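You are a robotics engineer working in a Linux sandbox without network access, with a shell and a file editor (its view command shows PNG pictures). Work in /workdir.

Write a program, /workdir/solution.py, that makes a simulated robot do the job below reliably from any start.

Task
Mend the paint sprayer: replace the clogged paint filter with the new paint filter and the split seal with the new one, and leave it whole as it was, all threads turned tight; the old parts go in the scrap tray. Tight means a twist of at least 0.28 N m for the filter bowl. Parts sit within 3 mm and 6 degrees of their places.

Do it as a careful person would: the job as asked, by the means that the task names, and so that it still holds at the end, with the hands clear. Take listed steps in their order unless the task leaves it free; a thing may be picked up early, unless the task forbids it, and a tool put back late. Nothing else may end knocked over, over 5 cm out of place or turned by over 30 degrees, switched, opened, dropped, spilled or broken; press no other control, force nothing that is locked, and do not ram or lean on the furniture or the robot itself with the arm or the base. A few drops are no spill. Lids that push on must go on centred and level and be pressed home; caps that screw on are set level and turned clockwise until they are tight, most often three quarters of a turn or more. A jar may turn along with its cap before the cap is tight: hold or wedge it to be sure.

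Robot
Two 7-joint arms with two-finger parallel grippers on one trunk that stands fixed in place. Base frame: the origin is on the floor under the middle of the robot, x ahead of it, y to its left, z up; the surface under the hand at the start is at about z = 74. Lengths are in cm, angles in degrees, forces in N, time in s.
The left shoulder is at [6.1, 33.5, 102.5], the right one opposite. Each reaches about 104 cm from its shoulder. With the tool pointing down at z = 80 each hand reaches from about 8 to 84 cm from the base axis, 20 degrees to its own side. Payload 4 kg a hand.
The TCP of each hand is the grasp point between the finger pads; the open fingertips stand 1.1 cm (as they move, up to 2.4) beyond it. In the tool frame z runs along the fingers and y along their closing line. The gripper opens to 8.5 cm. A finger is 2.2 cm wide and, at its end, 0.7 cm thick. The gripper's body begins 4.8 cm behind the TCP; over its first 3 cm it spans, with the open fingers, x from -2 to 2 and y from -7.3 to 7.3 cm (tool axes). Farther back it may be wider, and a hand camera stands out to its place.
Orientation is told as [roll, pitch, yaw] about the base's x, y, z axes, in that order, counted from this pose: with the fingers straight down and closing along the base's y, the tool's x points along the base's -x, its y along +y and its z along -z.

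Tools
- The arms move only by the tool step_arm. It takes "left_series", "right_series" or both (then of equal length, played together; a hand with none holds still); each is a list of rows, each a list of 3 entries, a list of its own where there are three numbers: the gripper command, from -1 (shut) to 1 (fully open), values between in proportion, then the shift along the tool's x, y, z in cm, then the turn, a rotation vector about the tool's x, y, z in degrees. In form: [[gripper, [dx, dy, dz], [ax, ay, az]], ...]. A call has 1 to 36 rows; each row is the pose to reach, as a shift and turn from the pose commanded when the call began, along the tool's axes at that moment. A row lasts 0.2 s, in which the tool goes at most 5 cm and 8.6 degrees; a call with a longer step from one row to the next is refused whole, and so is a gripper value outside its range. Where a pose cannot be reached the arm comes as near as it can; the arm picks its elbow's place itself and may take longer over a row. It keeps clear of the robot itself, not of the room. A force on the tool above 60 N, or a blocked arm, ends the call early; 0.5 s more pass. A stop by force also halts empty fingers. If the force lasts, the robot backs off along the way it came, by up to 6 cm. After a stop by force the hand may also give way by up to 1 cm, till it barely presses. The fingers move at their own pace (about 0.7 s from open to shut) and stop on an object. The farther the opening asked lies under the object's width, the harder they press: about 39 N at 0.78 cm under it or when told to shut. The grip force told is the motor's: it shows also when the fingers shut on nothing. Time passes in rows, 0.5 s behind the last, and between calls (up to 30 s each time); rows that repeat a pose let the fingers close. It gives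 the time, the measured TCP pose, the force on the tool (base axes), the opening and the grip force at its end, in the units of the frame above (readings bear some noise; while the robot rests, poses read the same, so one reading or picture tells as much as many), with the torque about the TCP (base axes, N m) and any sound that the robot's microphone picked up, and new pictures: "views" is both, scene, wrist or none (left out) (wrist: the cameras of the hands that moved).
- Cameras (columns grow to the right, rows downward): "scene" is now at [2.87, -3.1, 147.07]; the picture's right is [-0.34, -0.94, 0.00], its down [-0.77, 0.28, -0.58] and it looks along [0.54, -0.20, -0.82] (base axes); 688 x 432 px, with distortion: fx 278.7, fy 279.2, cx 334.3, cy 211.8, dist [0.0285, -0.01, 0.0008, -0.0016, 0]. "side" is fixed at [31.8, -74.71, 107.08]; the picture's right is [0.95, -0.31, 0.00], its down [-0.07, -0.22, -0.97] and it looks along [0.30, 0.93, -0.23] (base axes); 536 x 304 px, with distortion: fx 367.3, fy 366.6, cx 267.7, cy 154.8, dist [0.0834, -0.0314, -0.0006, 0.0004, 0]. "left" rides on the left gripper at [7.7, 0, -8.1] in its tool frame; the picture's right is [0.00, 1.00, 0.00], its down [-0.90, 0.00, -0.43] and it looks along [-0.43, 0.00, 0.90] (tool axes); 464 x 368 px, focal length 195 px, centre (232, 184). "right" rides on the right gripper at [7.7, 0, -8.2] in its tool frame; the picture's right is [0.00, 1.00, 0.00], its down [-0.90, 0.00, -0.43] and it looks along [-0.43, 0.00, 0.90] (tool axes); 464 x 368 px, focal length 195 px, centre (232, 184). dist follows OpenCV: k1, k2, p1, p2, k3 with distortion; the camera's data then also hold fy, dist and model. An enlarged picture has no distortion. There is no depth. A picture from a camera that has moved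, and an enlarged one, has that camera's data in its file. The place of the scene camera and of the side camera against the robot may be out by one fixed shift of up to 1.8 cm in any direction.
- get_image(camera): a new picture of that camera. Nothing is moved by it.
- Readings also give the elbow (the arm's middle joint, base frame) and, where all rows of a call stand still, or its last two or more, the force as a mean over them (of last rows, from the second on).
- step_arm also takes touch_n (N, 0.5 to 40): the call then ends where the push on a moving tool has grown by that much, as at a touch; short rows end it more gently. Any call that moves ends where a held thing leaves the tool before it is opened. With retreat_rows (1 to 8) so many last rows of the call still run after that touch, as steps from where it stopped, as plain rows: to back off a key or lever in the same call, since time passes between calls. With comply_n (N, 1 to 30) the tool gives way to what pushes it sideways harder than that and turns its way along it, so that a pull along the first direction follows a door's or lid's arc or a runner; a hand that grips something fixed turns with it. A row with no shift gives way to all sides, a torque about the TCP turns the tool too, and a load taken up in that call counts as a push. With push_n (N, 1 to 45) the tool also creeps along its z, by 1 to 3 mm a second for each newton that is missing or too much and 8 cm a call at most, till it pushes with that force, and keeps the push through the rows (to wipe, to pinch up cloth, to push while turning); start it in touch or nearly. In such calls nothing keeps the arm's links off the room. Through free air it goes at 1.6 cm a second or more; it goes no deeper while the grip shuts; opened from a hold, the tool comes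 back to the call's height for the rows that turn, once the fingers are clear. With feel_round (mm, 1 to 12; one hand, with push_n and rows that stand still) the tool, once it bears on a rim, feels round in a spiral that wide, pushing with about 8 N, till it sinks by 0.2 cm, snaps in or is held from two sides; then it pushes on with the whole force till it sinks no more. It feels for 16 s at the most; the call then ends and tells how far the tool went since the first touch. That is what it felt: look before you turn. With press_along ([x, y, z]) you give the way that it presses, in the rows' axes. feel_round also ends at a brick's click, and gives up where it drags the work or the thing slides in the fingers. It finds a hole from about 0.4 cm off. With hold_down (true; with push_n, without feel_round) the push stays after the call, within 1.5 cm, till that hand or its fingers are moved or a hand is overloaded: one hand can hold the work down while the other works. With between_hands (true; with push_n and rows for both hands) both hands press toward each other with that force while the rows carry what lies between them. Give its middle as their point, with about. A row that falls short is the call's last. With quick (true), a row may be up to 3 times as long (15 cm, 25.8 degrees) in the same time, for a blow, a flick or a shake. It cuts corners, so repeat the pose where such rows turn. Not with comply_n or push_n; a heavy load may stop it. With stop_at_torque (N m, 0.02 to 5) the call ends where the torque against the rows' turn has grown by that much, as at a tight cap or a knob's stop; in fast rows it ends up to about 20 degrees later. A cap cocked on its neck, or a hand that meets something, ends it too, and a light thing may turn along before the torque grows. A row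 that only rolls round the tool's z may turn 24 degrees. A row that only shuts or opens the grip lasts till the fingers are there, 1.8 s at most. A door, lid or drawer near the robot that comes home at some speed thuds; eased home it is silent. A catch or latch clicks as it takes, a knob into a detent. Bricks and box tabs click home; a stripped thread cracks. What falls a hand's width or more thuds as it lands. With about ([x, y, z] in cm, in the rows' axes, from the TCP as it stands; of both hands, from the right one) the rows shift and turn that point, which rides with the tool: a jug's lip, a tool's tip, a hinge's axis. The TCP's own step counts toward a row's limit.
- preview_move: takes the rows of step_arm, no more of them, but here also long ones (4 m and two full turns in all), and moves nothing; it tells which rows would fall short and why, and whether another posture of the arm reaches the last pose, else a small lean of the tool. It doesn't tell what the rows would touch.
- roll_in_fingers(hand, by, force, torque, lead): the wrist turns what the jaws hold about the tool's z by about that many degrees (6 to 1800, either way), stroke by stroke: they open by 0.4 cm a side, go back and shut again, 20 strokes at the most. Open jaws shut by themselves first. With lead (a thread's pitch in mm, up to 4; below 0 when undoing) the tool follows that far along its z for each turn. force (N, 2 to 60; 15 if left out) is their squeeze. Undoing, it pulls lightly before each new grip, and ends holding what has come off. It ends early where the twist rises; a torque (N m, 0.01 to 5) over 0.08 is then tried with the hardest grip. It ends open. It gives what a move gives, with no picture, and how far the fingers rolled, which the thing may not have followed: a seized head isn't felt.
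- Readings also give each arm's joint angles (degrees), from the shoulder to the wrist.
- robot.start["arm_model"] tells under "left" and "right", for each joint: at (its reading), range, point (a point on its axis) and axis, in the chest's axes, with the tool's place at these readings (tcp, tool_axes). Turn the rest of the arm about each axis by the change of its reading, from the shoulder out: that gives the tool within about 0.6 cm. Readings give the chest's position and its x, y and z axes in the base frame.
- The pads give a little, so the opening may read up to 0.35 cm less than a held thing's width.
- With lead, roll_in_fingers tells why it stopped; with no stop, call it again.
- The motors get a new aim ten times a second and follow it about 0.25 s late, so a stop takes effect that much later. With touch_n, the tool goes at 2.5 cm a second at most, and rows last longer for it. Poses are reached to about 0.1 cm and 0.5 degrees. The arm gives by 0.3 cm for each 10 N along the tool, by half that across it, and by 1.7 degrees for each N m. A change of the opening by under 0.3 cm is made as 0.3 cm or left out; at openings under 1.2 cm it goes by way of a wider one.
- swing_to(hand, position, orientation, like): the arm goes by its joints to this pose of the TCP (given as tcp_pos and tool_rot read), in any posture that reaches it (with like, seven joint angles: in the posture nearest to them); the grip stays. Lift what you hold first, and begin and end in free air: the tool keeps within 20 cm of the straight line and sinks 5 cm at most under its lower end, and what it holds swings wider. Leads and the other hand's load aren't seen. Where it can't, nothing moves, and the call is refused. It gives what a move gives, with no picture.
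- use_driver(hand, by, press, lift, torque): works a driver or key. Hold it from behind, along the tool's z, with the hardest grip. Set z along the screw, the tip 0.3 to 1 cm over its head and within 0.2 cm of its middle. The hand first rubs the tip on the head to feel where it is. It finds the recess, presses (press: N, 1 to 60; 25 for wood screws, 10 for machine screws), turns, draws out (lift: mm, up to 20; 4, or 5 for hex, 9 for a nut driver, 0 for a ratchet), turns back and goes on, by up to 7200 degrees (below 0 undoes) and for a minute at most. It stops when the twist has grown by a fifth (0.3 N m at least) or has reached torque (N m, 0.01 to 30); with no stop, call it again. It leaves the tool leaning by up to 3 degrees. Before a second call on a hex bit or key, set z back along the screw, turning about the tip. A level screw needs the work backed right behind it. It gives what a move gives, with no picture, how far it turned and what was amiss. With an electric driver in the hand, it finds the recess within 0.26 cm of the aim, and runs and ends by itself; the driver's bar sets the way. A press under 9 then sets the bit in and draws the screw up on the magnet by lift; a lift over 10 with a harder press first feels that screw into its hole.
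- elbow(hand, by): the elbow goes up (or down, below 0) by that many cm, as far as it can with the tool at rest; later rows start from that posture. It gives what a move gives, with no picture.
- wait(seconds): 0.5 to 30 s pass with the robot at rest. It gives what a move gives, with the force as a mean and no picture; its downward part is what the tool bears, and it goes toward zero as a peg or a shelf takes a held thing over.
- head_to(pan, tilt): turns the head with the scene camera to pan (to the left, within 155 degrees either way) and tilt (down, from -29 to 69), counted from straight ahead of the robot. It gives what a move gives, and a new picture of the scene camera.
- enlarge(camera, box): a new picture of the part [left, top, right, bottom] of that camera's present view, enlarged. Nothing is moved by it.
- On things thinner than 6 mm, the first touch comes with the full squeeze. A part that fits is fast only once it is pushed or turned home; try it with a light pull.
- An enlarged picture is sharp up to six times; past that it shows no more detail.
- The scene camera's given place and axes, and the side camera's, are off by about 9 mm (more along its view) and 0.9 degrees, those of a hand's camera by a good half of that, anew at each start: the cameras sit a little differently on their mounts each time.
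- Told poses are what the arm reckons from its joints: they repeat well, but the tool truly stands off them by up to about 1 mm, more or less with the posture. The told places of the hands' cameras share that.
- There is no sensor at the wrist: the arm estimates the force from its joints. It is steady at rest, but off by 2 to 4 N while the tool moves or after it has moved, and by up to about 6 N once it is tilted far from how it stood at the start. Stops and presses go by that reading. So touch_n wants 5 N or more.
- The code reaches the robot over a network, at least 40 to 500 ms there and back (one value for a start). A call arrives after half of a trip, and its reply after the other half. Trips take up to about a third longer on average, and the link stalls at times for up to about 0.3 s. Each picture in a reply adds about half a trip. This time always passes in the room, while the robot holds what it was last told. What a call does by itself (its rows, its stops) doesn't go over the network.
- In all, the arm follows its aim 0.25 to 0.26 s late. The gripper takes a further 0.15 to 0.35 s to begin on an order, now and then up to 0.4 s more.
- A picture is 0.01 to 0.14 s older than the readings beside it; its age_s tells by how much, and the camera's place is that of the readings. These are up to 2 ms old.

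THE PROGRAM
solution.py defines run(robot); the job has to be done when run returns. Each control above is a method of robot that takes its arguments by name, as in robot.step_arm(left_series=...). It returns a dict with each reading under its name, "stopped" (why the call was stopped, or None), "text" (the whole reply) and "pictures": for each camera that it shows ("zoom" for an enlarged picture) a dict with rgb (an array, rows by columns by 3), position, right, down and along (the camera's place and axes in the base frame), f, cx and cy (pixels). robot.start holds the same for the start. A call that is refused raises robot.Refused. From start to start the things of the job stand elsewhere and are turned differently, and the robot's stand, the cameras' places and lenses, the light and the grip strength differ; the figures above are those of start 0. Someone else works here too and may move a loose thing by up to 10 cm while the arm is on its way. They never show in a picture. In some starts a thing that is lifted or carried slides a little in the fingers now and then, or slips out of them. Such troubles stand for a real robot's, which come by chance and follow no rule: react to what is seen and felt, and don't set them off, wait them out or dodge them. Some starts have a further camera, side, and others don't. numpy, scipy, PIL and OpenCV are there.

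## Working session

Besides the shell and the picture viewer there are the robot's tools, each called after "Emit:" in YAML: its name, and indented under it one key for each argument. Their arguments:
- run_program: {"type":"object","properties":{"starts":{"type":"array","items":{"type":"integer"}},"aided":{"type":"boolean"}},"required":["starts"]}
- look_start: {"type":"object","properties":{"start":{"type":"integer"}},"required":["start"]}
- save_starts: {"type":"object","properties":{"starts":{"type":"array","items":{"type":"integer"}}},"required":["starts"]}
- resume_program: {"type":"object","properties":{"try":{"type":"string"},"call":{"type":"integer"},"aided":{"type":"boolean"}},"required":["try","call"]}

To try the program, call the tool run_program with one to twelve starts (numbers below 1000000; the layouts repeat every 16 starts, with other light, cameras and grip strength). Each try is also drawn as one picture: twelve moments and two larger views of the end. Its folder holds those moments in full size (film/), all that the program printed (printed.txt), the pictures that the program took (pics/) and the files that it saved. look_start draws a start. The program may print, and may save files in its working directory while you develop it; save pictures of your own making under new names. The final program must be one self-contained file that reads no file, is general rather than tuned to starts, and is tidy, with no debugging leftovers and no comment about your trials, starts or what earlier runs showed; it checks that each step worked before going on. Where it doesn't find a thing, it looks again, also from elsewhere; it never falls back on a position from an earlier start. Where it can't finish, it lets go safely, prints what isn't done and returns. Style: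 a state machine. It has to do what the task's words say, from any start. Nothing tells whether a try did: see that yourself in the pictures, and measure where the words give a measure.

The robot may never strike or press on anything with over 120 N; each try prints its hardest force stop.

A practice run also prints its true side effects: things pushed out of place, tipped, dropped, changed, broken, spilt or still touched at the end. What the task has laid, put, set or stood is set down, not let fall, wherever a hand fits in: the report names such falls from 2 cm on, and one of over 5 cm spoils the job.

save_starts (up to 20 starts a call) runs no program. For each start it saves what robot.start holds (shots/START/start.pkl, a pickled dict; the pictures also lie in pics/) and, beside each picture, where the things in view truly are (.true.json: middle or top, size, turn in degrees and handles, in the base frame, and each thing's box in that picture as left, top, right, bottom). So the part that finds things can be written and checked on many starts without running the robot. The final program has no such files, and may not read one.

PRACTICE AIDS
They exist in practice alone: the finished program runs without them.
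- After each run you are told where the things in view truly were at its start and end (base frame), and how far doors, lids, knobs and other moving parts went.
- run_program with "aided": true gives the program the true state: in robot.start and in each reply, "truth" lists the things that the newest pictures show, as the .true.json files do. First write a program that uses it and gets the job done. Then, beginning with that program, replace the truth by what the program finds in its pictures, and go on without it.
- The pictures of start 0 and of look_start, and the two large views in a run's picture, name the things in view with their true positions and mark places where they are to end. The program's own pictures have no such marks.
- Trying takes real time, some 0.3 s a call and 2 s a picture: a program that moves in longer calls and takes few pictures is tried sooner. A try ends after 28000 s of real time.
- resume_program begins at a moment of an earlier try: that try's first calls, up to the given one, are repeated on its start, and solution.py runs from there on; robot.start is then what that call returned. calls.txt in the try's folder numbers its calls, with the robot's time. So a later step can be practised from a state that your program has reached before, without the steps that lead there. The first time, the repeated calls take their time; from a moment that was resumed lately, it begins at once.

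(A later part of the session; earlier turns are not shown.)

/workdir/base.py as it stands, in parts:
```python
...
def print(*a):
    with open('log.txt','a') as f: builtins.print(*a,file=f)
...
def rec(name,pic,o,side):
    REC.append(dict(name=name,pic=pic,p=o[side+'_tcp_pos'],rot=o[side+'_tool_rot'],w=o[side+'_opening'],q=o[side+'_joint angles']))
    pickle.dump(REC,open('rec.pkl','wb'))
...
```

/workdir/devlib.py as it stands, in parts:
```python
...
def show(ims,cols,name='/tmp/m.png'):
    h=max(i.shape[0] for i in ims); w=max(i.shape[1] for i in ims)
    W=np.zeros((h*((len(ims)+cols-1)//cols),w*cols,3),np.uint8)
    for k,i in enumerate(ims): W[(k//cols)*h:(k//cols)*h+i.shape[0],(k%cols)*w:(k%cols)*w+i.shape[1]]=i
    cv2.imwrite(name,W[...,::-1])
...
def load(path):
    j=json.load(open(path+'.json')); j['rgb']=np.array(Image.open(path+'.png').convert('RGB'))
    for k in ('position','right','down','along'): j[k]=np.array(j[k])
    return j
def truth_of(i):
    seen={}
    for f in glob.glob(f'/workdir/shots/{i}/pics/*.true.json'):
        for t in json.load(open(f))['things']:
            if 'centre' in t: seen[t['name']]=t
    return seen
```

```bash
cd /workdir && cat src/20_vision.py
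```

```text
# ---------------------------------------------------------------- pictures

class View:
    """A picture and its camera; mount is the camera's measured offset from its told pose."""

    def __init__(self, picture, mount=None):
        self.rgb = picture["rgb"]
        self.blockers = []
        self.told = Pose(picture["position"], Rotation.from_matrix(
            np.column_stack([picture["right"], picture["down"], picture["along"]])).as_matrix())
        self.focal = np.array([picture["f"], picture.get("fy", picture["f"])], float)
        self.centre = np.array([picture["cx"], picture["cy"]], float) - 0.5
        self.dist = picture.get("dist")
        self.layers = {}
        self.remount(np.zeros(6) if mount is None else mount)

    def remount(self, mount):
        self.pose = Pose(self.told.to_world(mount[:3]), self.told.R @ turn(mount[3:]))

    def project(self, points):
        local = self.pose.to_local(points)
        xy = local[..., :2] / np.maximum(local[..., 2:], 0.5)
        if self.dist is not None:
            k1, k2, p1, p2, k3 = self.dist
            x, y = xy[..., 0], xy[..., 1]
            r2 = np.minimum(x * x + y * y, 3.0)
            gain = 1 + r2 * (k1 + r2 * (k2 + r2 * k3))
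            xy = np.stack([x * gain + 2 * p1 * x * y + p2 * (r2 + 2 * x * x),
                           y * gain + 2 * p2 * x * y + p1 * (r2 + 2 * y * y)], -1)
        return xy * self.focal + self.centre

    def ray(self, pixels):
        xy = (np.asarray(pixels, float) - self.centre) / self.focal
        if self.dist is not None:
            xy = cv2.undistortPoints(xy.reshape(-1, 1, 2), np.eye(3),
                                     np.asarray(self.dist, float)).reshape(xy.shape)
        return unit(np.concatenate([xy, np.ones_like(xy[..., :1])], -1)) @ self.pose.R.T

    def on_level(self, pixels, z):
        ray = self.ray(pixels)
        return self.pose.p + ray * (z - self.pose.p[2]) / np.minimum(ray[..., 2:], -0.02)

    def inside(self, pixels, border=1.0):
        height, width = self.rgb.shape[:2]
        return ((pixels >= border) & (pixels <= np.array([width, height]) - 1 - border)).all(-1)

    def scale_at(self, point):
        """Pixels to a centimetre."""
        return self.focal[0] / max(self.pose.to_local(point)[2], 1.0)

    def sees(self, points):
        return self.inside(self.project(points)) & in_sight(self.pose.p, points, self.blockers)

    def hue_mask(self, name):
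        low, high, saturation, brightness = HUES[name]
        if "hsv" not in self.layers:
            self.layers["hsv"] = cv2.cvtColor(cv2.GaussianBlur(self.rgb.astype(np.float32), (0, 0), 0.8),
                                              cv2.COLOR_RGB2HSV)
        h, s, v = cv2.split(self.layers["hsv"])
        return ((h - low) % 360 <= high - low) & (s >= saturation) & (v >= brightness)

    def layer(self, name):
        """How much each pixel has of a hue, or its logarithmic colour."""
        if name not in self.layers:
            rgb = cv2.GaussianBlur(self.rgb.astype(np.float32), (0, 0), 0.8)
            r, g, b = cv2.split(rgb)
            total = r + g + b + 30
            self.layers[name] = {
                "orange": lambda: (r - b) / total,
                "red": lambda: (r - np.maximum(g, b)) / total,
                "green": lambda: (g - r) / total,
                "blue": lambda: (b - r) / total,
                "colour": lambda: np.log(rgb + 20),
            }[name]()
        return self.layers[name]


def sample(image, pixels):
    pixels = np.asarray(pixels, np.float32)
    flat = pixels.reshape(len(pixels), -1, 2)
    values = cv2.remap(image, flat[..., 0], flat[..., 1], cv2.INTER_LINEAR, borderMode=cv2.BORDER_REPLICATE)
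    return values.reshape(pixels.shape[:-1] + image.shape[2:])


def circle_edge(centre, axis, radius, count=72):
    """An edge is (points, tangents, directions out of the thing, which points show)."""
    points, out = rim(centre, axis, radius, count)
    return points, np.cross(axis, out), out, np.ones(count, bool)


def cylinder_edge(eye, centre, axis, radius, length, count=72, side_count=6):
    """The outline of a cylinder as the eye sees it."""
    parts = []
    for end in (1, -1):
        points, tangents, out, _ = circle_edge(centre + end * axis * length / 2, axis, radius, count)
        sight = unit(eye - points)
        face, wall = end * sight @ axis, np.sum(sight * out, 1)
        parts.append((points, tangents, out + end * axis, (face * wall < 0) & (np.abs(wall) > 0.03)))
    across = (eye - centre) - axis * np.dot(eye - centre, axis)
    near = min(radius / max(np.linalg.norm(across), 1e-6), 1.0)
    steps = np.linspace(-0.4, 0.4, side_count)[:, None] * length * axis
    for side in (1, -1):
        out = near * unit(across) + side * np.sqrt(1 - near ** 2) * np.cross(axis, unit(across))
        parts.append((centre + radius * out + steps, np.tile(axis, (side_count, 1)),
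                      np.tile(out, (side_count, 1)), np.full(side_count, near < 0.8)))
    return join_edges(parts)


def join_edges(parts):
    return tuple(np.concatenate(column) for column in zip(*parts))


def edge_in_view(view, edge):
    """Pixels of an edge, their outward normals, and which of them can be seen."""
    points, tangents, out, shown = edge
    pixels = view.project(points)
    along = unit(view.project(points + 0.01 * tangents) - pixels)
    normals = np.column_stack([along[:, 1], -along[:, 0]])
    flip = np.sum(normals * (view.project(points + 0.01 * out) - pixels), 1) < 0
    normals[flip] *= -1
    return pixels, normals, shown & view.inside(pixels, 3)


def nearest_steps(view, layer, pixels, normals, reach):
    """Along each normal, the offset to the best step in the layer, and that step's height.

    In a hue layer only steps that fall outward count."""
    reach = int(np.ceil(reach)) + 2
    offsets = np.arange(-reach - 1, reach + 2)
    along = np.column_stack([-normals[:, 1], normals[:, 0]])
    line = pixels[:, None] + offsets[None, :, None] * normals[:, None]
    profile = sum(sample(view.layer(layer), line + k * along[:, None]) for k in (-2, -1, 0, 1, 2)) / 5
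    slope = profile[:, :-2] - profile[:, 2:]
    slope = np.linalg.norm(slope, axis=2) / np.sqrt(3) if slope.ndim == 3 else np.maximum(slope, 0)
    offsets = offsets[1:-1]
    peak = (slope[:, 1:-1] >= slope[:, :-2]) & (slope[:, 1:-1] > slope[:, 2:])
    merit = np.sqrt(slope[:, 1:-1]) * peak * np.exp(-0.7 * (offsets[1:-1] / reach) ** 2)
    rows, best = np.arange(len(pixels)), merit.argmax(1) + 1
    before, top, after = slope[rows, best - 1], slope[rows, best], slope[rows, best + 1]
    fine = 0.5 * (before - after) / np.minimum(before - 2 * top + after, -1e-9)
    return offsets[best] + np.clip(fine, -1, 1), top * (merit.max(1) > 0)


def trace_edge(view, layer, edge, reach_cm):
    """The picture's steps near an edge: (indices, pixels, normals, number of points in sight)."""
    pixels, normals, shown = edge_in_view(view, edge)
    index = np.flatnonzero(shown)
    index = index[view.sees(edge[0][index])]
    if len(index) == 0:
        return index, pixels[index], normals[index], 0
    reach = max(reach_cm * view.scale_at(edge[0].mean(0)), 1.5)
    offset, height = nearest_steps(view, layer, pixels[index], normals[index], reach)
    keep = height > max(LEAST_STEP[layer], 0.2 * np.percentile(height, 75))
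    found = pixels[index] + offset[:, None] * normals[index]
    return index[keep], found[keep], normals[index][keep], len(index)


def fit_edges(views, layer, model, guess, spread, reaches=(0.4, 0.2, 0.1, 0.05)):
    """Moves the numbers of model(numbers, view) -> edge till it lies on the pictures' steps.

    spread is how far each number may stray from its guess. Gives the numbers, and for each
    view the share of the edge that the picture bears out."""
    guess, spread = np.asarray(guess, float), np.asarray(spread, float)
    numbers = guess.copy()

    def misses(x, traces):
        edges = [model(x, view) for view in views]
        return [np.sum((view.project(edge[0][index]) - found) * normals, 1)
                for view, edge, (index, found, normals, _) in zip(views, edges, traces)]

    for reach in reaches:
        traces = [trace_edge(view, layer, model(numbers, view), reach) for view in views]
        slack = [max(0.7, 0.25 * reach * view.scale_at(model(numbers, view)[0].mean(0))) for view in views]
        for _ in range(4):
            miss = misses(numbers, traces)
            weight = np.concatenate([1 / (1 + (m / s) ** 2) / s ** 2 for m, s in zip(miss, slack)]) / 4
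            miss = np.concatenate(miss)
            slopes = np.column_stack([(np.concatenate(misses(numbers + step, traces)) - miss) / 1e-4
                                      for step in 1e-4 * np.eye(len(numbers))])
            numbers = numbers - np.linalg.solve(
                slopes.T @ (slopes * weight[:, None]) + np.diag(spread ** -2),
                slopes.T @ (miss * weight) + (numbers - guess) / spread ** 2)
    shares = [np.sum(np.abs(m) < 2.2 * s) / max(trace[3], 20)
              for m, s, trace in zip(misses(numbers, traces), slack, traces)]
    return numbers, np.array(shares)


def match_edge(view, edge, shifts, blur_cm):
    """How well the picture's steps follow the edge when it is moved by each of the shifts."""
    points, tangents, out, shown = edge
    _, normals, _ = edge_in_view(view, (points + shifts.mean(0), tangents, out, shown))
    points, normals = points[shown], normals[shown]
    blur = max(blur_cm * view.scale_at(points[0] + shifts.mean(0)), 0.5)
    smooth = cv2.GaussianBlur(view.layer("colour"), (0, 0), blur)
    slopes = [cv2.Sobel(smooth, cv2.CV_32F, dx, 1 - dx) * (blur + 1) / 8 for dx in (1, 0)]
    scores = []
    for chunk in np.array_split(shifts, len(shifts) // 2000 + 1):
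        pixels = view.project(chunk[:, None] + points)
        gx, gy = (sample(slope, pixels) for slope in slopes)
        nx, ny = normals[:, :1], normals[:, 1:]
        across, along = np.linalg.norm(gx * nx + gy * ny, axis=2), np.linalg.norm(gx * ny - gy * nx, axis=2)
        step = np.maximum(across - along, 0) * view.inside(pixels)
        scores.append(np.mean(step / (step + 0.1), axis=1))
    return np.concatenate(scores)


def level_grid(half, step):
    ticks = np.arange(-half, half + step / 2, step)
    return np.array([(x, y, 0.0) for x in ticks for y in ticks])


def blobs(mask, least=6):
    """The pixels of each patch of the mask, the largest first."""
    count, labels, stats, _ = cv2.connectedComponentsWithStats(mask.astype(np.uint8))
    order = sorted(range(1, count), key=lambda i: -stats[i, cv2.CC_STAT_AREA])[:25]
    return [np.argwhere(labels == i)[:, ::-1].astype(float) for i in order if stats[i, cv2.CC_STAT_AREA] >= least]


def footprint(view, pixels, z):
    """The rectangle that pixels cover on a level: middle, long side, short side, heading of the long side."""
    hull = cv2.convexHull(pixels.astype(np.float32))[:, 0]
    (x, y), (a, b), heading = cv2.minAreaRect(view.on_level(hull, z)[:, :2].astype(np.float32))
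    return np.array([x, y, z]), max(a, b), min(a, b), heading + (90 if b > a else 0)


def painted(view, points):
    """The mask of the convex outline of some points."""
    mask = np.zeros(view.rgb.shape[:2], np.uint8)
    corners = np.clip(view.project(points), -4000, 4000)
    cv2.fillConvexPoly(mask, cv2.convexHull(np.round(corners * 8).astype(np.int32)), 1, shift=3)
    return mask > 0
```

```bash
cd /workdir && cat src/30_arm.py devlib.py mont.py t1.py
```

```text
# ---------------------------------------------------------------- the arms

def fingertip(opening):
    """How far the fingertips stand beyond the TCP."""
    swing = -0.094 + opening / 11.43
    return 5.715 * np.sqrt(1 - swing ** 2) - 3.24


def hand_boxes(pose, opening):
    """The hand and the wrist as boxes."""
    half, tip = opening / 2, fingertip(opening)
    spans = [((-2.0, -4.0, -8.0), (2.0, 4.0, -4.8)),
             ((-3.7, -3.7, -16.0), (3.7, 3.7, -7.8)),
             ((-4.4, -4.4, -35.0), (4.4, 4.4, -16.0)),
             ((-5.5, -2.0, -11.8), (-3.0, 2.0, -7.4)),
             ((3.5, -4.7, -16.5), (8.2, 4.7, -13.2)),
             ((3.5, -1.0, -12.5), (7.0, 1.0, -9.0)),
             ((6.2, -2.2, -10.8), (9.8, 2.2, -7.4))]
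    fingers = [(PAD_HALF_WIDTH, half, half + 0.7, tip - 3.75, tip),
               (0.8, half + 0.7, half + 1.3, tip - 3.75, tip - 1.0),
               (1.6, half + 0.3, half + 2.3, tip - 5.0, tip - 3.4),
               (2.0, half * 0.5, half + 3.1, -4.8, tip - 4.6),
               (1.6, 3.0, 6.0 + 0.15 * opening, -9.5 + 0.3 * (FULL_OPENING - opening), -4.2)]
    for x, inner, outer, back, front in fingers:
        spans += [((-x, inner, back), (x, outer, front)), ((-x, -outer, back), (x, -inner, front))]
    return [Box("hand", pose, low, high) for low, high in spans]


@functools.lru_cache(maxsize=None)
def hand_points(tenths):
    """Points over the hand in its own frame, at an opening given in mm."""
    boxes = hand_boxes(Pose(np.zeros(3), np.eye(3)), tenths / 10)
    return np.concatenate([box.surface(1.1 if box.half.max() < 2.1 else 2.2 if box.half.max() < 5 else 4.4)
                           for box in boxes])


def split_attitude(R):
    """A tool orientation as its lean from straight down (a level rotation vector) and its heading."""
    lean = least_turn(-UP, R[:, 2])
    return turn_of(lean), heading_of(-(lean.T @ R)[:, 0])


def attitude(lean, heading):
    return turn(lean) @ turn(UP * heading) @ FINGERS_DOWN


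def straight(start, goal, step=2.5, degrees=7.0):
    """The poses of a straight move."""
    count = max(np.linalg.norm(goal.p - start.p) / step, np.linalg.norm(turn_of(start.R.T @ goal.R)) / degrees)
    count = max(int(np.ceil(count)), 1)
    return [start.toward(goal, i / count) for i in range(1, count + 1)]


class Arm:
    """One arm with its hand and camera."""

    def __init__(self, robot, side):
        self.robot, self.side = robot, side
        self.outward = 1.0 if side == "left" else -1.0
        start = robot.start
        model = start["arm_model"][side]
        chest = Pose(start["chest position"], np.array(start["chest axes"]).T)
        joints = chest.to_world(model["point"])
        self.shoulder = joints[1]
        self.upper, self.fore = np.linalg.norm(joints[3] - joints[1]), np.linalg.norm(joints[5] - joints[3])
        self.wrist_length = np.linalg.norm(chest.to_world(model["tcp"]) - joints[5])
        self.read(start)
        picture = start["pictures"].get(side) or robot.get_image(camera=side)["pictures"][side]
        self.lens = dict(picture)
        self.camera = self.pose.inverse().carrying(View(picture).told)
        self.mount = np.zeros(6)
        self.grip = float(np.clip(self.opening / FULL_OPENING * 2 - 1, -1, 1))
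        self.rest = Pose([34.0, 40.0 * self.outward, 112.0], attitude(np.zeros(3), 45.0 * self.outward))

    def read(self, reply):
        self.pose = Pose(reply[self.side + "_tcp_pos"],
                         Rotation.from_euler("xyz", reply[self.side + "_tool_rot"], degrees=True).as_matrix()
                         @ FINGERS_DOWN)
        self.opening = reply[self.side + "_opening"]
        self.force = np.array(reply[self.side + "_contact_force"])
        self.torque = np.array(reply[self.side + "_wrist_torque"])
        self.roll = self.outward * reply[self.side + "_joint angles"][6]
        return reply

    # -- what the arm can reach

    def posture(self, pose):
        """Spare length of the arm, bend of the wrist and roll of the hand at a pose."""
        tool_z = pose.R[:, 2]
        span = pose.p - self.wrist_length * tool_z - self.shoulder
        length, longest = np.linalg.norm(span), self.upper + self.fore
        along = span / length
        usable = min(length, longest - 0.01)
        foot = (self.upper ** 2 - self.fore ** 2 + usable ** 2) / (2 * usable)
        side = unit(np.cross(UP, along))
        bulge = unit(np.cross(along, side) + 0.18 * self.outward * side)
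        forearm = unit(usable * along - foot * along - np.sqrt(max(self.upper ** 2 - foot ** 2, 0)) * bulge)
        hinge = np.cross(forearm, tool_z) @ pose.R
        return longest - length, angle_between(forearm, tool_z), wrapped(270 - heading_of(hinge))

    def strain(self, pose):
        """Nought for an easy pose, infinite for one that is out of reach."""
        spare, bend, roll = self.posture(pose)
        if spare < 1.2 or not 15 < bend < 111 or abs(roll) > 156:
            return np.inf
        return 0.2 * max(4.0 - spare, 0) ** 2 + 0.005 * max(bend - 98, 0) ** 2 + 0.001 * max(abs(roll) - 125, 0) ** 2

    def drawn_in(self, pose, spare=2.0):
        """The pose, moved level toward the shoulder as far as its reach needs."""
        span = pose.p - self.wrist_length * pose.R[:, 2] - self.shoulder
        widest = np.sqrt(max((self.upper + self.fore - spare) ** 2 - span[2] ** 2, 1.0))
        level = at_height(span, 0)
        return pose.shifted(-unit(level) * max(np.linalg.norm(level) - widest, 0))

    def eye(self, pose):
        return pose.carrying(self.camera).to_world(self.mount[:3])

    # -- moving

    def follow(self, poses, hold=1, **options):
        """Plays the poses; gives the reason for an early stop, or None."""
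        poses = list(poses)
        while poses:
            start, rows = self.pose, []
            for pose in poses[:36 - hold]:
                turned = turn_of(start.R.T @ pose.R)
                if rows and np.linalg.norm(turned) > 160:
                    break
                rows.append([self.grip, start.to_local(pose.p).tolist(), turned.tolist()])
            poses = poses[len(rows):]
            reply = self.read(self.robot.step_arm(**{self.side + "_series": rows + rows[-1:] * hold},
                                                  views="none", **options))
            if reply["stopped"]:
                return reply["stopped"]
            if "out of reach" in reply["text"] and np.linalg.norm(start.to_world(rows[-1][1]) - self.pose.p) > 0.6:
                return "the way is out of reach"
        return None

    def go(self, poses, **options):
        stop = self.follow(poses, **options)
        if stop:
            raise Setback(f"the {self.side} hand was stopped: {stop}")

    def shift(self, by, step=2.5, **options):
        self.go(straight(self.pose, self.pose.shifted(by), step), **options)

    def settle(self, goal, within=0.02):
        """Trims the pose in free air till it reads as the goal."""
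        for _ in range(4):
            if (np.linalg.norm(goal.p - self.pose.p) < within
                    and np.linalg.norm(turn_of(self.pose.R.T @ goal.R)) < 10 * within):
                return
            self.go(straight(self.pose, goal, 1.5))

    def feel(self, by, newtons=6.0, step=0.15):
        """Moves gently till a touch; tells whether there was one."""
        return self.follow(straight(self.pose, self.pose.shifted(by), step), touch_n=newtons) is not None

    def set_opening(self, width):
        self.grip = float(np.clip(width / FULL_OPENING * 2 - 1, -1, 1))
        self.follow([self.pose], hold=2)

    # -- looking

    def look(self, points=None):
        """A picture from the hand's camera, enlarged on the points if there are any."""
        if points is None:
            picture = self.robot.get_image(camera=self.side)["pictures"][self.side]
        else:
            whole = View(self.lens)
            whole.told = self.pose.carrying(self.camera)
            whole.remount(self.mount)
            picture = enlarged(self.robot, self.side, whole, points)
        view = View(picture, self.mount)
        view.tool = view.told.carrying(self.camera.inverse())
        view.hand = hand_boxes(view.tool, self.opening)
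        view.blockers = list(view.hand)
        return view


def enlarged(robot, camera, whole, points):
    height, width = whole.rgb.shape[:2]
    pixels, size = whole.project(points), np.array([width, height])
    half = np.clip((pixels.max(0) - pixels.min(0)) / 2, size / 12, size / 2)
    middle = np.clip((pixels.max(0) + pixels.min(0)) / 2, half, size - half)
    box = [int(v) for v in np.concatenate([middle - half, middle + half])]
    return robot.enlarge(camera=camera, box=box)["pictures"]["zoom"]


def ball(centre, radius):
    return centre + radius * np.vstack([np.eye(3), -np.eye(3)])


import pickle, json, glob, os, sys, time
from PIL import Image
for _f in sorted(glob.glob('/workdir/src/*.py')): exec(compile(open(_f).read(),_f,'exec'))
np.set_printoptions(precision=2,suppress=True,linewidth=170)
def draw(img,v,P,col=(0,255,0),s=1):
    for u in v.project(P):
        if np.all(np.abs(u)<5000): cv2.circle(img,(int(round(((u[0]+.5)*s-.5)*16)),int(round(((u[1]+.5)*s-.5)*16))),10,col,-1,cv2.LINE_AA,4)
def big(v,s): return cv2.resize(v.rgb,None,fx=s,fy=s,interpolation=cv2.INTER_CUBIC)
def show(ims,cols,name='/tmp/m.png'):
    h=max(i.shape[0] for i in ims); w=max(i.shape[1] for i in ims)
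    W=np.zeros((h*((len(ims)+cols-1)//cols),w*cols,3),np.uint8)
    for k,i in enumerate(ims): W[(k//cols)*h:(k//cols)*h+i.shape[0],(k%cols)*w:(k%cols)*w+i.shape[1]]=i
    cv2.imwrite(name,W[...,::-1])
def wirebox(img,v,b,col=(255,255,0),s=1):
    C=b.pose.to_world(np.array(list(itertools.product(*zip(-b.half,b.half)))))
    if (v.pose.to_local(C)[:,2]<1).any(): return
    U=(v.project(C)+.5)*s-.5
    for i in range(8):
        for k in (1,2,4):
            if not i&k: cv2.line(img,tuple(np.round(U[i]).astype(int).tolist()),tuple(np.round(U[i|k]).astype(int).tolist()),col,1,cv2.LINE_AA)
def load(path):
    j=json.load(open(path+'.json')); j['rgb']=np.array(Image.open(path+'.png').convert('RGB'))
    for k in ('position','right','down','along'): j[k]=np.array(j[k])
    return j
def truth_of(i):
    seen={}
    for f in glob.glob(f'/workdir/shots/{i}/pics/*.true.json'):
        for t in json.load(open(f))['things']:
            if 'centre' in t: seen[t['name']]=t
    return seen
import sys
from PIL import Image, ImageDraw
out=sys.argv[1]; cols=int(sys.argv[2]); sc=float(sys.argv[3]); fs=sys.argv[4:]
ims=[Image.open(f).convert('RGB') for f in fs]
ims=[i.resize((int(i.width*sc),int(i.height*sc)),Image.LANCZOS) for i in ims]
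w=max(i.width for i in ims); h=max(i.height for i in ims)
W=Image.new('RGB',(w*cols,h*((len(ims)+cols-1)//cols)))
for k,i in enumerate(ims):
    ImageDraw.Draw(i).text((3,3),'/'.join(fs[k].split('/')[-3:]).replace('/pics','').replace('runs/',''),fill='yellow')
    W.paste(i,((k%cols)*w,(k//cols)*h))
W.save(out)
from devlib import *
class Rb: pass
for i in [0,1,7,13]:
    r=Rb(); r.start=pickle.load(open(f'shots/{i}/start.pkl','rb'))
    for s in ('left','right'):
        a=Arm(r,s); q=r.start[s+'_joint angles']; print(i,s,np.array(a.posture(a.pose)),q[5],a.roll,a.camera.p,turn_of(a.camera.R),len(hand_points(40)))
# hue statistics
ims=[]
for i in range(16):
    s=pickle.load(open(f'shots/{i}/start.pkl','rb')); T=truth_of(i); v=View(s['pictures']['right' if i%2 else 'left'])
    im=v.rgb//2
    for n,c in (('orange',(255,160,0)),('red',(255,0,0)),('green',(0,255,0)),('blue',(0,100,255))): im[v.hue_mask(n)]=c
    u=v.project(np.array(T['filter bowl']['centre'])+[3,-5,-8]).astype(int); x0=np.clip(u[0]-130,0,464-260); ims.append(im[100:300,x0:x0+260])
show(ims,6)
```

View /workdir/start0/pics/000_scene.png

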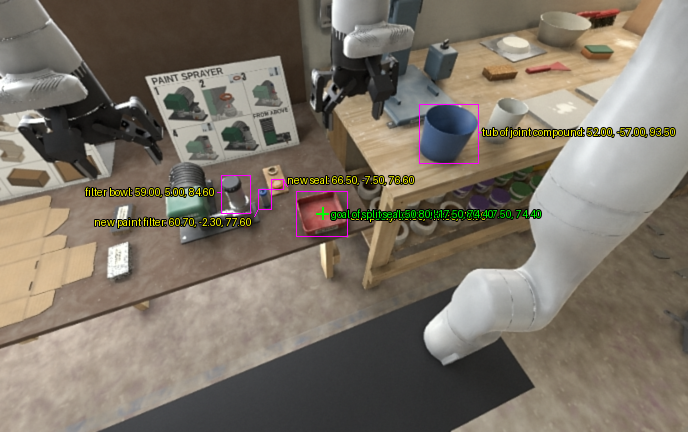

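```bash
cd /workdir && python mont.py /tmp/m.png 4 0.55 $(for i in 0 1 2 3 4 5 6 7 8 9 10 11 12 13 14 15; do ls shots/$i/pics/*scene.png; done) && python - <<'E'
from devlib import *
for i in range(16):
    T=truth_of(i); s=pickle.load(open(f'shots/{i}/start.pkl','rb'))
    print(i, s['head pan, tilt'], np.round(s['left_tcp_pos']), np.round(s['right_tcp_pos']), np.round(s['left_tool_rot']), np.round(s['right_tool_rot']), np.round(s['chest position'],1), list(s['pictures']))
print(json.dumps(truth_of(0))[:3000])
E
```

```text
0 [-20.1, 54.7] [ 43.  16. 115.] [ 41. -22. 116.] [ 0.  0. -0.] [ 0.  0. -0.] [  0.    0.  102.5] ['scene', 'right', 'left', 'side']
1 [-4.1, 53.2] [ 41.  21. 109.] [ 43. -17. 112.] [0. 0. 0.] [ 0.  0. -0.] [  0.   -0.  102.5] ['scene', 'right', 'left', 'side']
2 [6.2, 47.7] [ 42.  20. 110.] [ 36. -10. 117.] [ 0.  0. -0.] [0. 0. 0.] [ -0.    0.  102.5] ['scene', 'right', 'left', 'side']
3 [-14.1, 56.7] [ 44.  14. 113.] [ 41. -21. 110.] [ 0.  0. -0.] [-0.  0. -0.] [  0.   -0.  102.5] ['scene', 'right', 'left', 'side']
4 [-0.7, 51.9] [ 36.  12. 117.] [ 40. -22. 111.] [0. 0. 0.] [ 0. -0. -0.] [ -0.    0.  102.5] ['scene', 'right', 'left', 'side']
5 [-11.8, 54.2] [ 44.  14. 110.] [ 40. -23. 113.] [-0. -0. -0.] [0. 0. 0.] [  0.   -0.  102.5] ['scene', 'right', 'left', 'side']
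6 [-12.7, 53.1] [ 34.  17. 118.] [ 42. -19. 111.] [ 0.  0. -0.] [ 0.  0. -0.] [  0.   -0.  102.5] ['scene', 'right', 'left', 'side']
7 [29.8, 54.9] [ 45.  39. 111.] [ 38.  -0. 108.] [ 0.  0. -0.] [0. 0. 0.] [ -0.    0.  102.5] ['scene', 'right', 'left', 'side']
8 [-1.2, 51.2] [ 44.  13. 112.] [ 41. -21. 116.] [ 0.  0. -0.] [ 0. -0.  0.] [ -0.   -0.  102.5] ['scene', 'right', 'left', 'side']
9 [3.4, 54.3] [ 36.  10. 118.] [ 42. -18. 112.] [0. 0. 0.] [ 0. -0. -0.] [ -0.   -0.  102.5] ['scene', 'right', 'left', 'side']
10 [-6.0, 51.1] [ 44.  14. 114.] [ 41. -21. 112.] [0. 0. 0.] [0. 0. 0.] [  0.    0.  102.5] ['scene', 'right', 'left', 'side']
11 [-3.4, 52.5] [ 39.  24. 115.] [ 45. -11. 108.] [0. 0. 0.] [ 0.  0. -0.] [ -0.   -0.  102.5] ['scene', 'right', 'left', 'side']
12 [-10.9, 52.5] [ 44.  14. 112.] [ 41. -21. 112.] [0. 0. 0.] [-0.  0. -0.] [  0.    0.  102.5] ['scene', 'right', 'left', 'side']
13 [2.2, 49.8] [ 34.  16. 118.] [ 35. -14. 118.] [0. 0. 0.] [0. 0. 0.] [  0.    0.  102.5] ['scene', 'right', 'left', 'side']
14 [1.0, 51.6] [ 44.  13. 113.] [ 41. -20. 115.] [ 0.  0. -0.] [0. 0. 0.] [ -0.    0.  102.5] ['scene', 'right', 'left', 'side']
15 [-3.1, 50.8] [ 44.  14. 109.] [ 34. -15. 117.] [ 0.  0. -0.] [0. 0. 0.] [  0.   -0.  102.5] ['scene', 'right', 'left', 'side']
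{"new seal": {"name": "new seal", "centre": [66.5, -7.5, 76.6], "size": [4.1, 4.1, 0.5], "yaw": 180.0, "tilt": 0, "foot_top_z": [76.4, 76.9], "box": [139, 205, 155, 219]}, "new paint filter": {"name": "new paint filter", "centre": [60.7, -2.3, 77.6], "size": [2.4, 2.4, 7.2], "yaw": 95.0, "tilt": 0, "foot_top_z": [74.0, 81.2], "box": [151, 186, 169, 207]}, "filter bowl": {"name": "filter bowl", "centre": [59.0, 5.0, 84.6], "size": [5.4, 5.4, 10.8], "yaw": -90.0, "tilt": 0, "foot_top_z": [79.2, 90.0], "box": [163, 183, 198, 227]}, "scrap tray": {"name": "scrap tray", "centre": [50.8, -17.5, 75.5], "size": [13.0, 13.0, 3.0], "yaw": -93.0, "tilt": 0, "foot_top_z": [74.0, 77.0], "box": [58, 129, 128, 184]}, "tub of joint compound": {"name": "tub of joint compound", "centre": [52.0, -57.0, 93.5], "size": [14.0, 13.3, 11.0], "yaw": -76.0, "tilt": 0, "foot_top_z": [88.0, 99.0]}}
```

View /tmp/m.png

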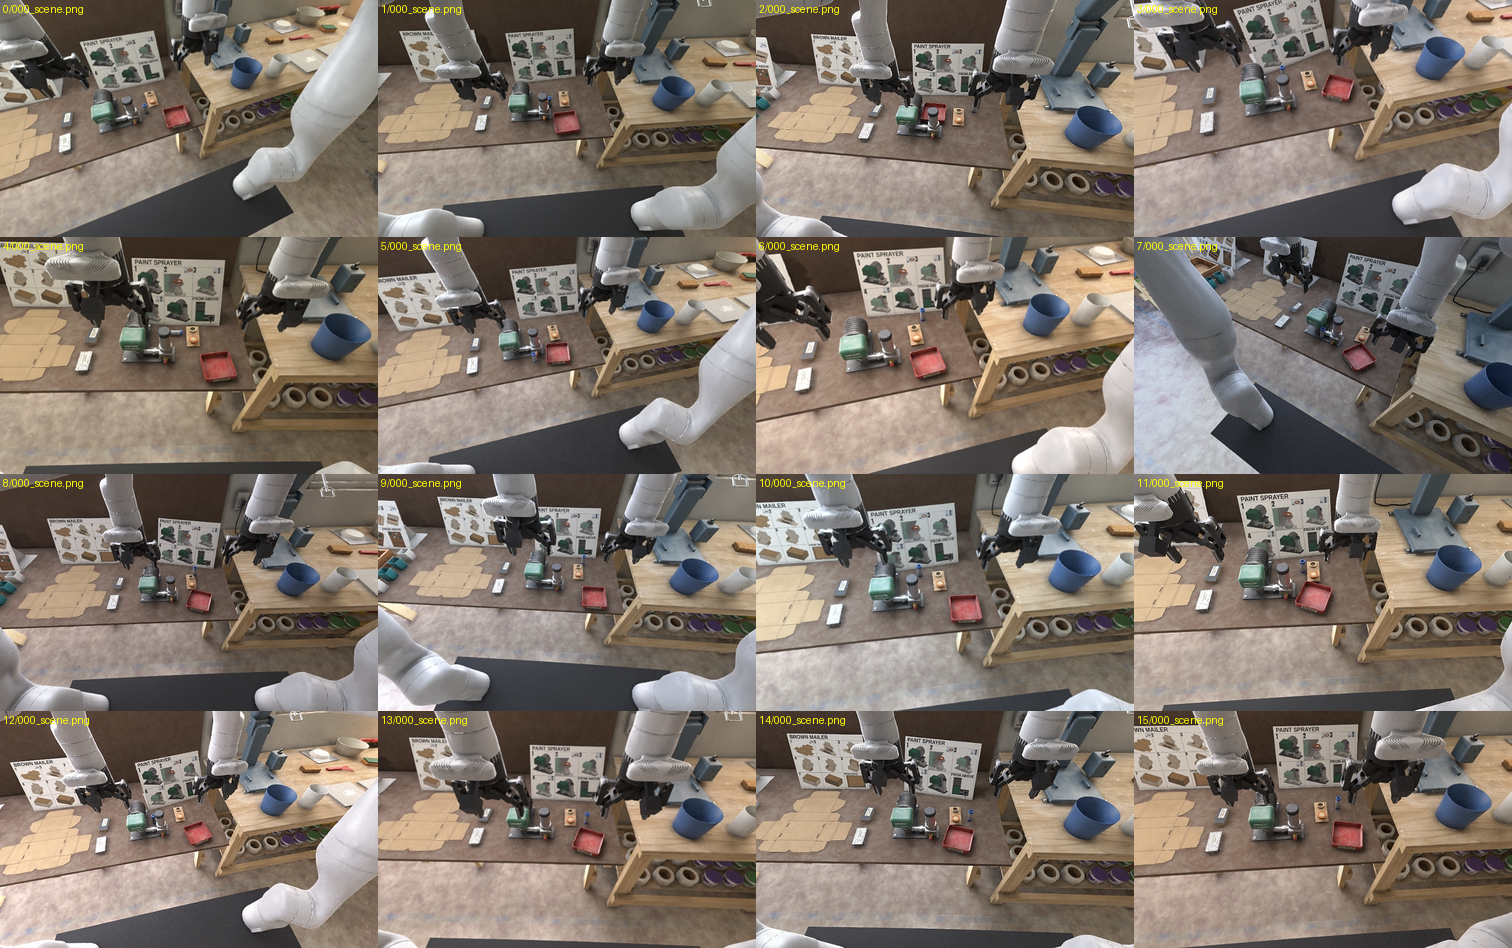

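```bash
cd /workdir && python - <<'E'
from devlib import *
for i in range(16):
    T=truth_of(i)
    print(i, *[f"{k.split()[-1]}={T[k]['centre']}/{T[k]['yaw']:.0f}" for k in ('filter bowl','new seal','new paint filter','scrap tray') if k in T], [ (k,T[k]['centre']) for k in T if k not in ('filter bowl','new seal','new paint filter','scrap tray')])
s=pickle.load(open('shots/0/start.pkl','rb')); print(s.keys()); print({k:(v if k!='rgb' else v.shape) for k,v in s['pictures']['right'].items()})
E
cat base.py | head -120; cat runs/013_start0/calls.txt | tail -5; ls -la --time-style=full-iso runs/013_start0 | head -20
```

```text
0 bowl=[59.0, 5.0, 84.6]/-90 seal=[66.5, -7.5, 76.6]/180 filter=[60.7, -2.3, 77.6]/95 tray=[50.8, -17.5, 75.5]/-93 [('tub of joint compound', [52.0, -57.0, 93.5])]
1 bowl=[59.0, 5.0, 84.6]/-90 seal=[66.5, -7.5, 76.6]/180 filter=[65.7, 1.5, 77.6]/-12 tray=[51.6, -6.8, 75.5]/-175 [('countertop sample', [55.0, 39.5, 74.9])]
2 bowl=[59.0, 10.0, 84.6]/-90 seal=[66.5, -2.5, 76.6]/180 filter=[75.7, -11.0, 77.6]/-57 []
3 bowl=[59.0, 0.0, 84.6]/-90 seal=[66.5, -12.5, 76.6]/180 filter=[75.6, -0.6, 77.6]/28 tray=[61.3, -25.3, 75.5]/-122 [('countertop sample', [55.0, 34.5, 74.9])]
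4 bowl=[59.0, 5.0, 84.6]/-90 seal=[66.5, -7.5, 76.6]/180 filter=[72.0, 1.2, 75.2]/1 tray=[52.1, -17.2, 75.5]/-82 [('tub of joint compound', [52.0, -57.0, 93.5])]
5 bowl=[59.0, 0.0, 84.6]/-90 seal=[66.5, -12.5, 76.6]/-180 filter=[51.5, 1.6, 77.6]/-99 tray=[53.2, -11.6, 75.5]/-98 [('countertop sample', [55.0, 34.5, 74.9])]
6 bowl=[59.0, 5.0, 84.6]/-90 seal=[66.5, -7.5, 76.6]/180 filter=[80.3, -13.0, 77.6]/-85 tray=[52.3, -10.0, 75.5]/-84 [('tub of joint compound', [52.0, -57.0, 93.5])]
7 bowl=[59.0, 25.0, 84.6]/-90 seal=[66.5, 12.5, 76.6]/180 filter=[56.6, 32.3, 78.4]/-32 tray=[53.7, 9.0, 75.5]/-122 [('tub of joint compound', [52.0, -37.0, 93.5]), ('countertop sample', [55.0, 59.5, 74.9])]
8 bowl=[59.0, 5.0, 84.6]/-90 seal=[66.5, -7.5, 76.6]/180 filter=[75.9, -10.2, 78.8]/-151 tray=[53.9, -11.3, 75.5]/-109 [('tub of joint compound', [52.0, -57.0, 93.5])]
9 bowl=[59.0, 5.0, 84.6]/-90 seal=[66.5, -7.5, 76.6]/180 filter=[77.9, -10.7, 77.6]/134 tray=[50.5, -16.2, 75.5]/-90 [('tub of joint compound', [52.0, -57.0, 93.5])]
10 bowl=[59.0, 5.0, 84.6]/-90 seal=[66.5, -7.5, 76.6]/180 filter=[75.4, 2.0, 77.6]/89 tray=[51.6, -17.0, 75.5]/-93 [('tub of joint compound', [52.0, -57.0, 93.5])]
11 bowl=[59.0, 10.0, 84.6]/-90 seal=[66.5, -2.5, 76.6]/180 filter=[70.9, 2.5, 77.6]/-135 tray=[54.3, -2.3, 75.5]/-112 [('tub of joint compound', [52.0, -52.0, 93.5])]
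12 bowl=[59.0, 0.0, 84.6]/-90 seal=[66.5, -12.5, 76.6]/180 filter=[66.0, 4.1, 77.6]/-125 tray=[52.1, -20.4, 75.5]/-78 [('countertop sample', [55.0, 34.5, 74.9])]
13 bowl=[64.0, 10.0, 84.6]/-90 seal=[71.5, -2.5, 76.6]/180 filter=[71.7, -11.1, 77.6]/119 []
14 bowl=[59.0, 5.0, 84.6]/-90 seal=[66.5, -7.5, 76.6]/180 filter=[67.7, -15.0, 77.6]/-88 tray=[54.4, -8.5, 75.5]/-105 [('tub of joint compound', [52.0, -57.0, 93.5])]
15 bowl=[59.0, 5.0, 84.6]/-90 seal=[66.5, -7.5, 76.6]/180 filter=[72.9, -15.9, 77.6]/67 [('countertop sample', [55.0, 39.5, 74.9])]
dict_keys(['stopped', 'text', 'time', 'left_tcp_pos', 'left_tool_rot', 'left_contact_force', 'left_wrist_torque', 'left_opening', 'left_grasp_force', 'left_joint angles', 'left_elbow', 'right_tcp_pos', 'right_tool_rot', 'right_contact_force', 'right_wrist_torque', 'right_opening', 'right_grasp_force', 'right_joint angles', 'right_elbow', 'chest position', 'chest axes', 'head pan, tilt', 'pictures', 'arm_model'])
{'position': array([ 32.87, -21.51, 123.7 ]), 'right': array([0., 1., 0.]), 'down': array([ 0.9 , -0.  ,  0.43]), 'along': array([ 0.43,  0.  , -0.9 ]), 'f': 195.2, 'cx': 232.0, 'cy': 184.0, 'age_s': 0.089, 'rgb': (368, 464, 3)}
import numpy as np, cv2
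from scipy.spatial.transform import Rotation as Rot
import builtins
def print(*a):
    with open('log.txt','a') as f: builtins.print(*a,file=f)
R0=np.diag([-1.,1,-1])
def rot_of(rpy): return Rot.from_euler('xyz',rpy,degrees=True).as_matrix()@R0
def proj(p, X):
    X=np.atleast_2d(np.array(X,float))-np.array(p['position'])
    x=X@np.array(p['right']); y=X@np.array(p['down']); z=X@np.array(p['along'])
    x=x/z;y=y/z
    if p.get('dist') is not None:
        k1,k2,p1,p2,k3=p['dist']; r2=x*x+y*y
        s=1+k1*r2+k2*r2*r2+k3*r2**3
        x,y=x*s+2*p1*x*y+p2*(r2+2*x*x), y*s+p1*(r2+2*y*y)+2*p2*x*y
    return np.c_[p['f']*x+p['cx'], p.get('fy',p['f'])*y+p['cy']]
class Arm:
    def __init__(s,robot,side):
        s.r=robot; s.side=side; s.last=robot.start; s.g=1.0
        s.p=np.array(robot.start[side+'_tcp_pos'],float); s.R=rot_of(robot.start[side+'_tool_rot'])
        s.g=min(1,robot.start[side+'_opening']/4.25-1)
    def sync(s,o):
        s.last=o; s.p=np.array(o[s.side+'_tcp_pos'],float); s.R=rot_of(o[s.side+'_tool_rot'])
    def go(s,p=None,rpy=None,g=None,step=4.0,hold=1,R=None,show=True,**kw):
        p=s.p if p is None else np.array(p,float)
        if R is None: R=s.R if rpy is None else rot_of(rpy)
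        if g is not None: s.g=g
        while True:
            d=s.R.T@(p-s.p); w=Rot.from_matrix(s.R.T@R).as_rotvec(degrees=True)
            n=max(1,int(np.ceil(max(np.linalg.norm(d)/step,np.linalg.norm(w)/8))))
            m=min(n,36-hold)
            rows=[[s.g,(d*i/n).tolist(),(w*i/n).tolist()] for i in range(1,m+1)]
            rows+=[rows[-1]]*hold
            o=s.r.step_arm(**{s.side+'_series':rows},**kw); s.last=o
            if o['stopped']: s.sync(o); break
            s.p=s.p+s.R@(d*m/n); s.R=s.R@Rot.from_rotvec(w*m/n,degrees=True).as_matrix()
            if m==n: break
        if show: s.show(o)
        return o
    def show(s,o):
        k=s.side
        print(o['time'],k,o[k+'_tcp_pos'],o[k+'_tool_rot'],'F',o[k+'_contact_force'],'T',o[k+'_wrist_torque'],'open',o[k+'_opening'],o[k+'_grasp_force'],'q7',o[k+'_joint angles'][6],o['stopped'] or '', *[l for l in o['text'].split('\n') if not l.startswith(('left_','right_','chest','head','time','stopped')) and 'joints allow' not in l])
def zoom(robot,cam,pic,X,half,name):
    u,v=proj(pic,X)[0]
    H,W=pic['rgb'].shape[:2]
    box=[int(max(0,u-half)),int(max(0,v-half)),int(min(W,u+half)),int(min(H,v+half))]
    o=robot.enlarge(camera=cam,box=box); z=o['pictures']['zoom']
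    cv2.imwrite(name+'.png',z['rgb'][...,::-1]); print(name,box,z['rgb'].shape,z['f'],z['cx'],z['cy'])
    return z
def tr(o,names=None):
    t=o.get('truth')
    if t is None: return
    for x in t:
        if 'size' in x and 'centre' in x and any(n in x['name'] for n in ('seal','filter','tray')) and (names is None or any(n in x['name'] for n in names)): print('   T',x['name'],x['centre'],x['size'],x['yaw'],x['tilt'],x['foot_top_z'])
def extra(o): print([ (k,v) for k,v in o.items() if not k.startswith(('left_','right_','chest','head','time','text','truth','pictures'))])
import pickle
def G(w): return w/4.25-1
REC=[]
def rec(name,pic,o,side):
    REC.append(dict(name=name,pic=pic,p=o[side+'_tcp_pos'],rot=o[side+'_tool_rot'],w=o[side+'_opening'],q=o[side+'_joint angles']))
    pickle.dump(REC,open('rec.pkl','wb'))
def shot(robot,A,name,X,half):
    o=A.last
    if A.side not in o['pictures']: o=robot.get_image(camera=A.side)
    rec(name+'_full',o['pictures'][A.side],A.last,A.side)
    z=zoom(robot,A.side,o['pictures'][A.side],X,half,name); rec(name,z,A.last,A.side)
229 658.2 s get_image
230 723.9 s roll_in_fingers
231 724.3 s get_image
232 737.8 s roll_in_fingers
233 738.2 s get_image
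total 2616
drwxr-xr-x  4 agent agent    4096 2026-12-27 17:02:36.554273096 +0000 .
drwxr-xr-x 14 agent agent    4096 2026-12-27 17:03:34.738275223 +0000 ..
-rw-r--r--  1 agent agent  256501 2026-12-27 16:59:54.646267179 +0000 bowlheld.png
-rw-r--r--  1 agent agent    4832 1970-01-01 00:00:00.000000000 +0000 calls.txt
drwxr-xr-x  2 agent agent    4096 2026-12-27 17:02:36.542273096 +0000 film
-rw-r--r--  1 agent agent 1353830 1970-01-01 00:00:00.000000000 +0000 film.png
-rw-r--r--  1 agent agent    3325 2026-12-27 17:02:17.694272407 +0000 log.txt
drwxr-xr-x  2 agent agent    4096 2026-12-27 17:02:17.681496303 +0000 pics
-rw-r--r--  1 agent agent       0 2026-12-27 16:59:46.210266871 +0000 printed.txt
-rw-r--r--  1 agent agent 1025627 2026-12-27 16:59:54.648489108 +0000 rec.pkl
-rw-r--r--  1 agent agent    4483 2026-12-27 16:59:45.849809213 +0000 solution.py
```

```bash
cd /workdir && ls runs/013_start0/pics | head -20; cat runs/013_start0/pics/$(ls runs/013_start0/pics | grep zoom.json | head -1); head -3 runs/013_start0/calls.txt; cat runs/013_start0/log.txt | head -30; df -h /workdir | tail -1
```

```text
242_left.json
242_left.png
243_zoom.json
243_zoom.png
268_left.json
268_left.png
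272_scene.json
272_scene.png
275_scene.json
275_scene.png
277_scene.json
277_scene.png
{"position": [62.78, 11.71, 111.1], "right": [0.8677, -0.4971, 0.0015], "down": [-0.4494, -0.7835, 0.4292], "along": [-0.2122, -0.3731, -0.9032], "f": 326.5, "cx": 232.0, "cy": 167.3, "age_s": 0.096}1 1.9 s step_arm
2 4.6 s step_arm
3 5.2 s enlarge
548.2 left [58.95, 4.94, 102.91] [0.1, 0.0, -119.8] F [-0.8, 0.6, -1.1] T [-0.26, -0.14, 0.15] open 4.97 38.6 q7 -81.3 
   T filter bowl [59.0, 4.8, 98.1] [5.4, 5.4, 10.8] 57.0 0 [92.7, 103.5]
bowlheld [122, 84, 342, 304] (368, 464, 3) 326.5 232.0 167.3
off 0 0
557.0 left [58.99, 5.09, 90.21] [-0.1, 0.0, -119.8] F [-0.1, 0.7, -1.1] T [-0.06, 0.1, 0.12] open 4.97 38.2 q7 -78.5 stopped in row 19 (left hand): the force on the tool changed by as much as was asked; the commanded pose now lies on the row's line, as far along as the tool got
off 0.15 0
564.4 left [59.22, 4.9, 90.43] [-0.1, 0.0, -119.8] F [-0.7, 1.7, -0.2] T [-0.11, 0.06, 0.21] open 4.97 38.1 q7 -78.7 stopped in row 18 (left hand): the force on the tool changed by as much as was asked; the commanded pose now lies on the row's line, as far along as the tool got
off 0 0.15
571.9 left [58.97, 5.1, 90.22] [0.0, -0.1, -119.8] F [0.2, 0.4, -0.7] T [-0.24, 0.04, 0.3] open 4.97 38.6 q7 -78.5 stopped in row 19 (left hand): the force on the tool changed by as much as was asked; the commanded pose now lies on the row's line, as far along as the tool got
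off -0.15 0
579.3 left [58.97, 5.07, 90.25] [0.0, -0.1, -119.8] F [0.5, 2.3, -0.3] T [-0.46, 0.0, 0.07] open 4.97 37.8 q7 -78.5 stopped in row 18 (left hand): the force on the tool changed by as much as was asked; the commanded pose now lies on the row's line, as far along as the tool got
off 0 -0.15
586.9 left [58.97, 5.05, 90.29] [0.1, -0.1, -119.8] F [0.8, 2.6, -0.1] T [-0.26, 0.05, 0.11] open 4.97 38.6 q7 -78.7 stopped in row 19 (left hand): the force on the tool changed by as much as was asked; the commanded pose now lies on the row's line, as far along as the tool got
off 0.3 0
592.5 left [59.2, 4.82, 91.58] [0.0, 0.0, -119.8] F [0.0, 1.1, -0.3] T [-0.03, 0.07, 0.12] open 4.97 38.9 q7 -79.1 stopped in row 10 (left hand): the force on the tool changed by as much as was asked; the commanded pose now lies on the row's line, as far along as the tool got
off 0 -0.3
598.1 left [58.98, 4.67, 91.59] [0.0, 0.0, -119.8] F [1.1, 0.5, 0.4] T [0.01, 0.24, 0.14] open 4.97 39.4 q7 -79.4 stopped in row 10 (left hand): the force on the tool changed by as much as was asked; the commanded pose now lies on the row's line, as far along as the tool got
605.4 left [58.96, 5.03, 90.29] [0.0, 0.0, -119.8] F [-0.4, 1.2, -0.3] T [-0.1, 0.02, 0.16] open 4.97 38.4 q7 -78.8 stopped in row 18 (left hand): the force on the tool changed by as much as was asked; the commanded pose now lies on the row's line, as far along as the tool got
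   T filter bowl [59.0, 5.0, 85.4] [5.4, 5.4, 10.8] 56.0 0 [80.0, 90.8]
657.8 left [58.93, 5.01, 89.99] [0.4, 0.6, 59.9] F [-1.2, 0.6, 1.8] T [-0.28, -0.08, 0.0] open 7.36 0.1 q7 81.4  fingers rolled: 720.0 strokes: 5
   T filter bowl [59.0, 5.0, 85.0] [5.4, 5.4, 10.8] 56.0 0 [79.6, 90.4]
723.9 left [58.96, 4.97, 89.65] [1.0, 0.5, 60.3] F [-0.4, 1.3, 2.0] T [-0.25, 0.0, 0.09] open 7.36 0.1 q7 80.9  fingers rolled: 720.0 strokes: 6
   T filter bowl [59.0, 5.0, 84.6] [5.4, 5.4, 10.8] 56.0 0 [79.2, 90.0]
737.8 left [58.89, 4.94, 89.6] [0.1, 0.8, 52.4] F [-0.1, 0.0, 1.8] T [-0.11, 0.02, 0.11] open 7.33 0.0 q7 87.9 the twist at the wrist rose to the torque asked for fingers rolled: 1.0 strokes: 2
   T filter bowl [59.0, 5.0, 84.6] [5.4, 5.4, 10.8] 42.0 0 [79.2, 90.0]
/dev/vda        252G  1.6G   80G   2% /
```

```bash
cd /workdir && python - <<'E'
from devlib import *
ims=[]
for f,names in (('runs/009_start0/rec.pkl',None),('runs/011_start0/rec.pkl',None),('runs/013_start0/rec.pkl',None)):
    R=pickle.load(open(f,'rb')); print([r['name'] for r in R if not r['name'].endswith('_full')])
    for r in R:
        if r['name'] in ('neck0','neck2','seal0','seal3','sealheld','sealset','filt','filtheld','filtset','bowlheld','bowlheld_full','sealheld_full'): ims.append(cv2.resize(r['pic']['rgb'],None,fx=.7,fy=.7,interpolation=cv2.INTER_AREA))
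show(ims,4)
E
```

```text
['neck0', 'neck1', 'neck2', 'neck3', 'neck4', 'seal0', 'seal1', 'seal2', 'seal3', 'seal4', 'body0', 'body1', 'body2', 'body3', 'hand0', 'hand1', 'hand2', 'hand3']
['sealheld', 'sealset', 'filt', 'filtheld', 'filtset']
['bowlheld']
```

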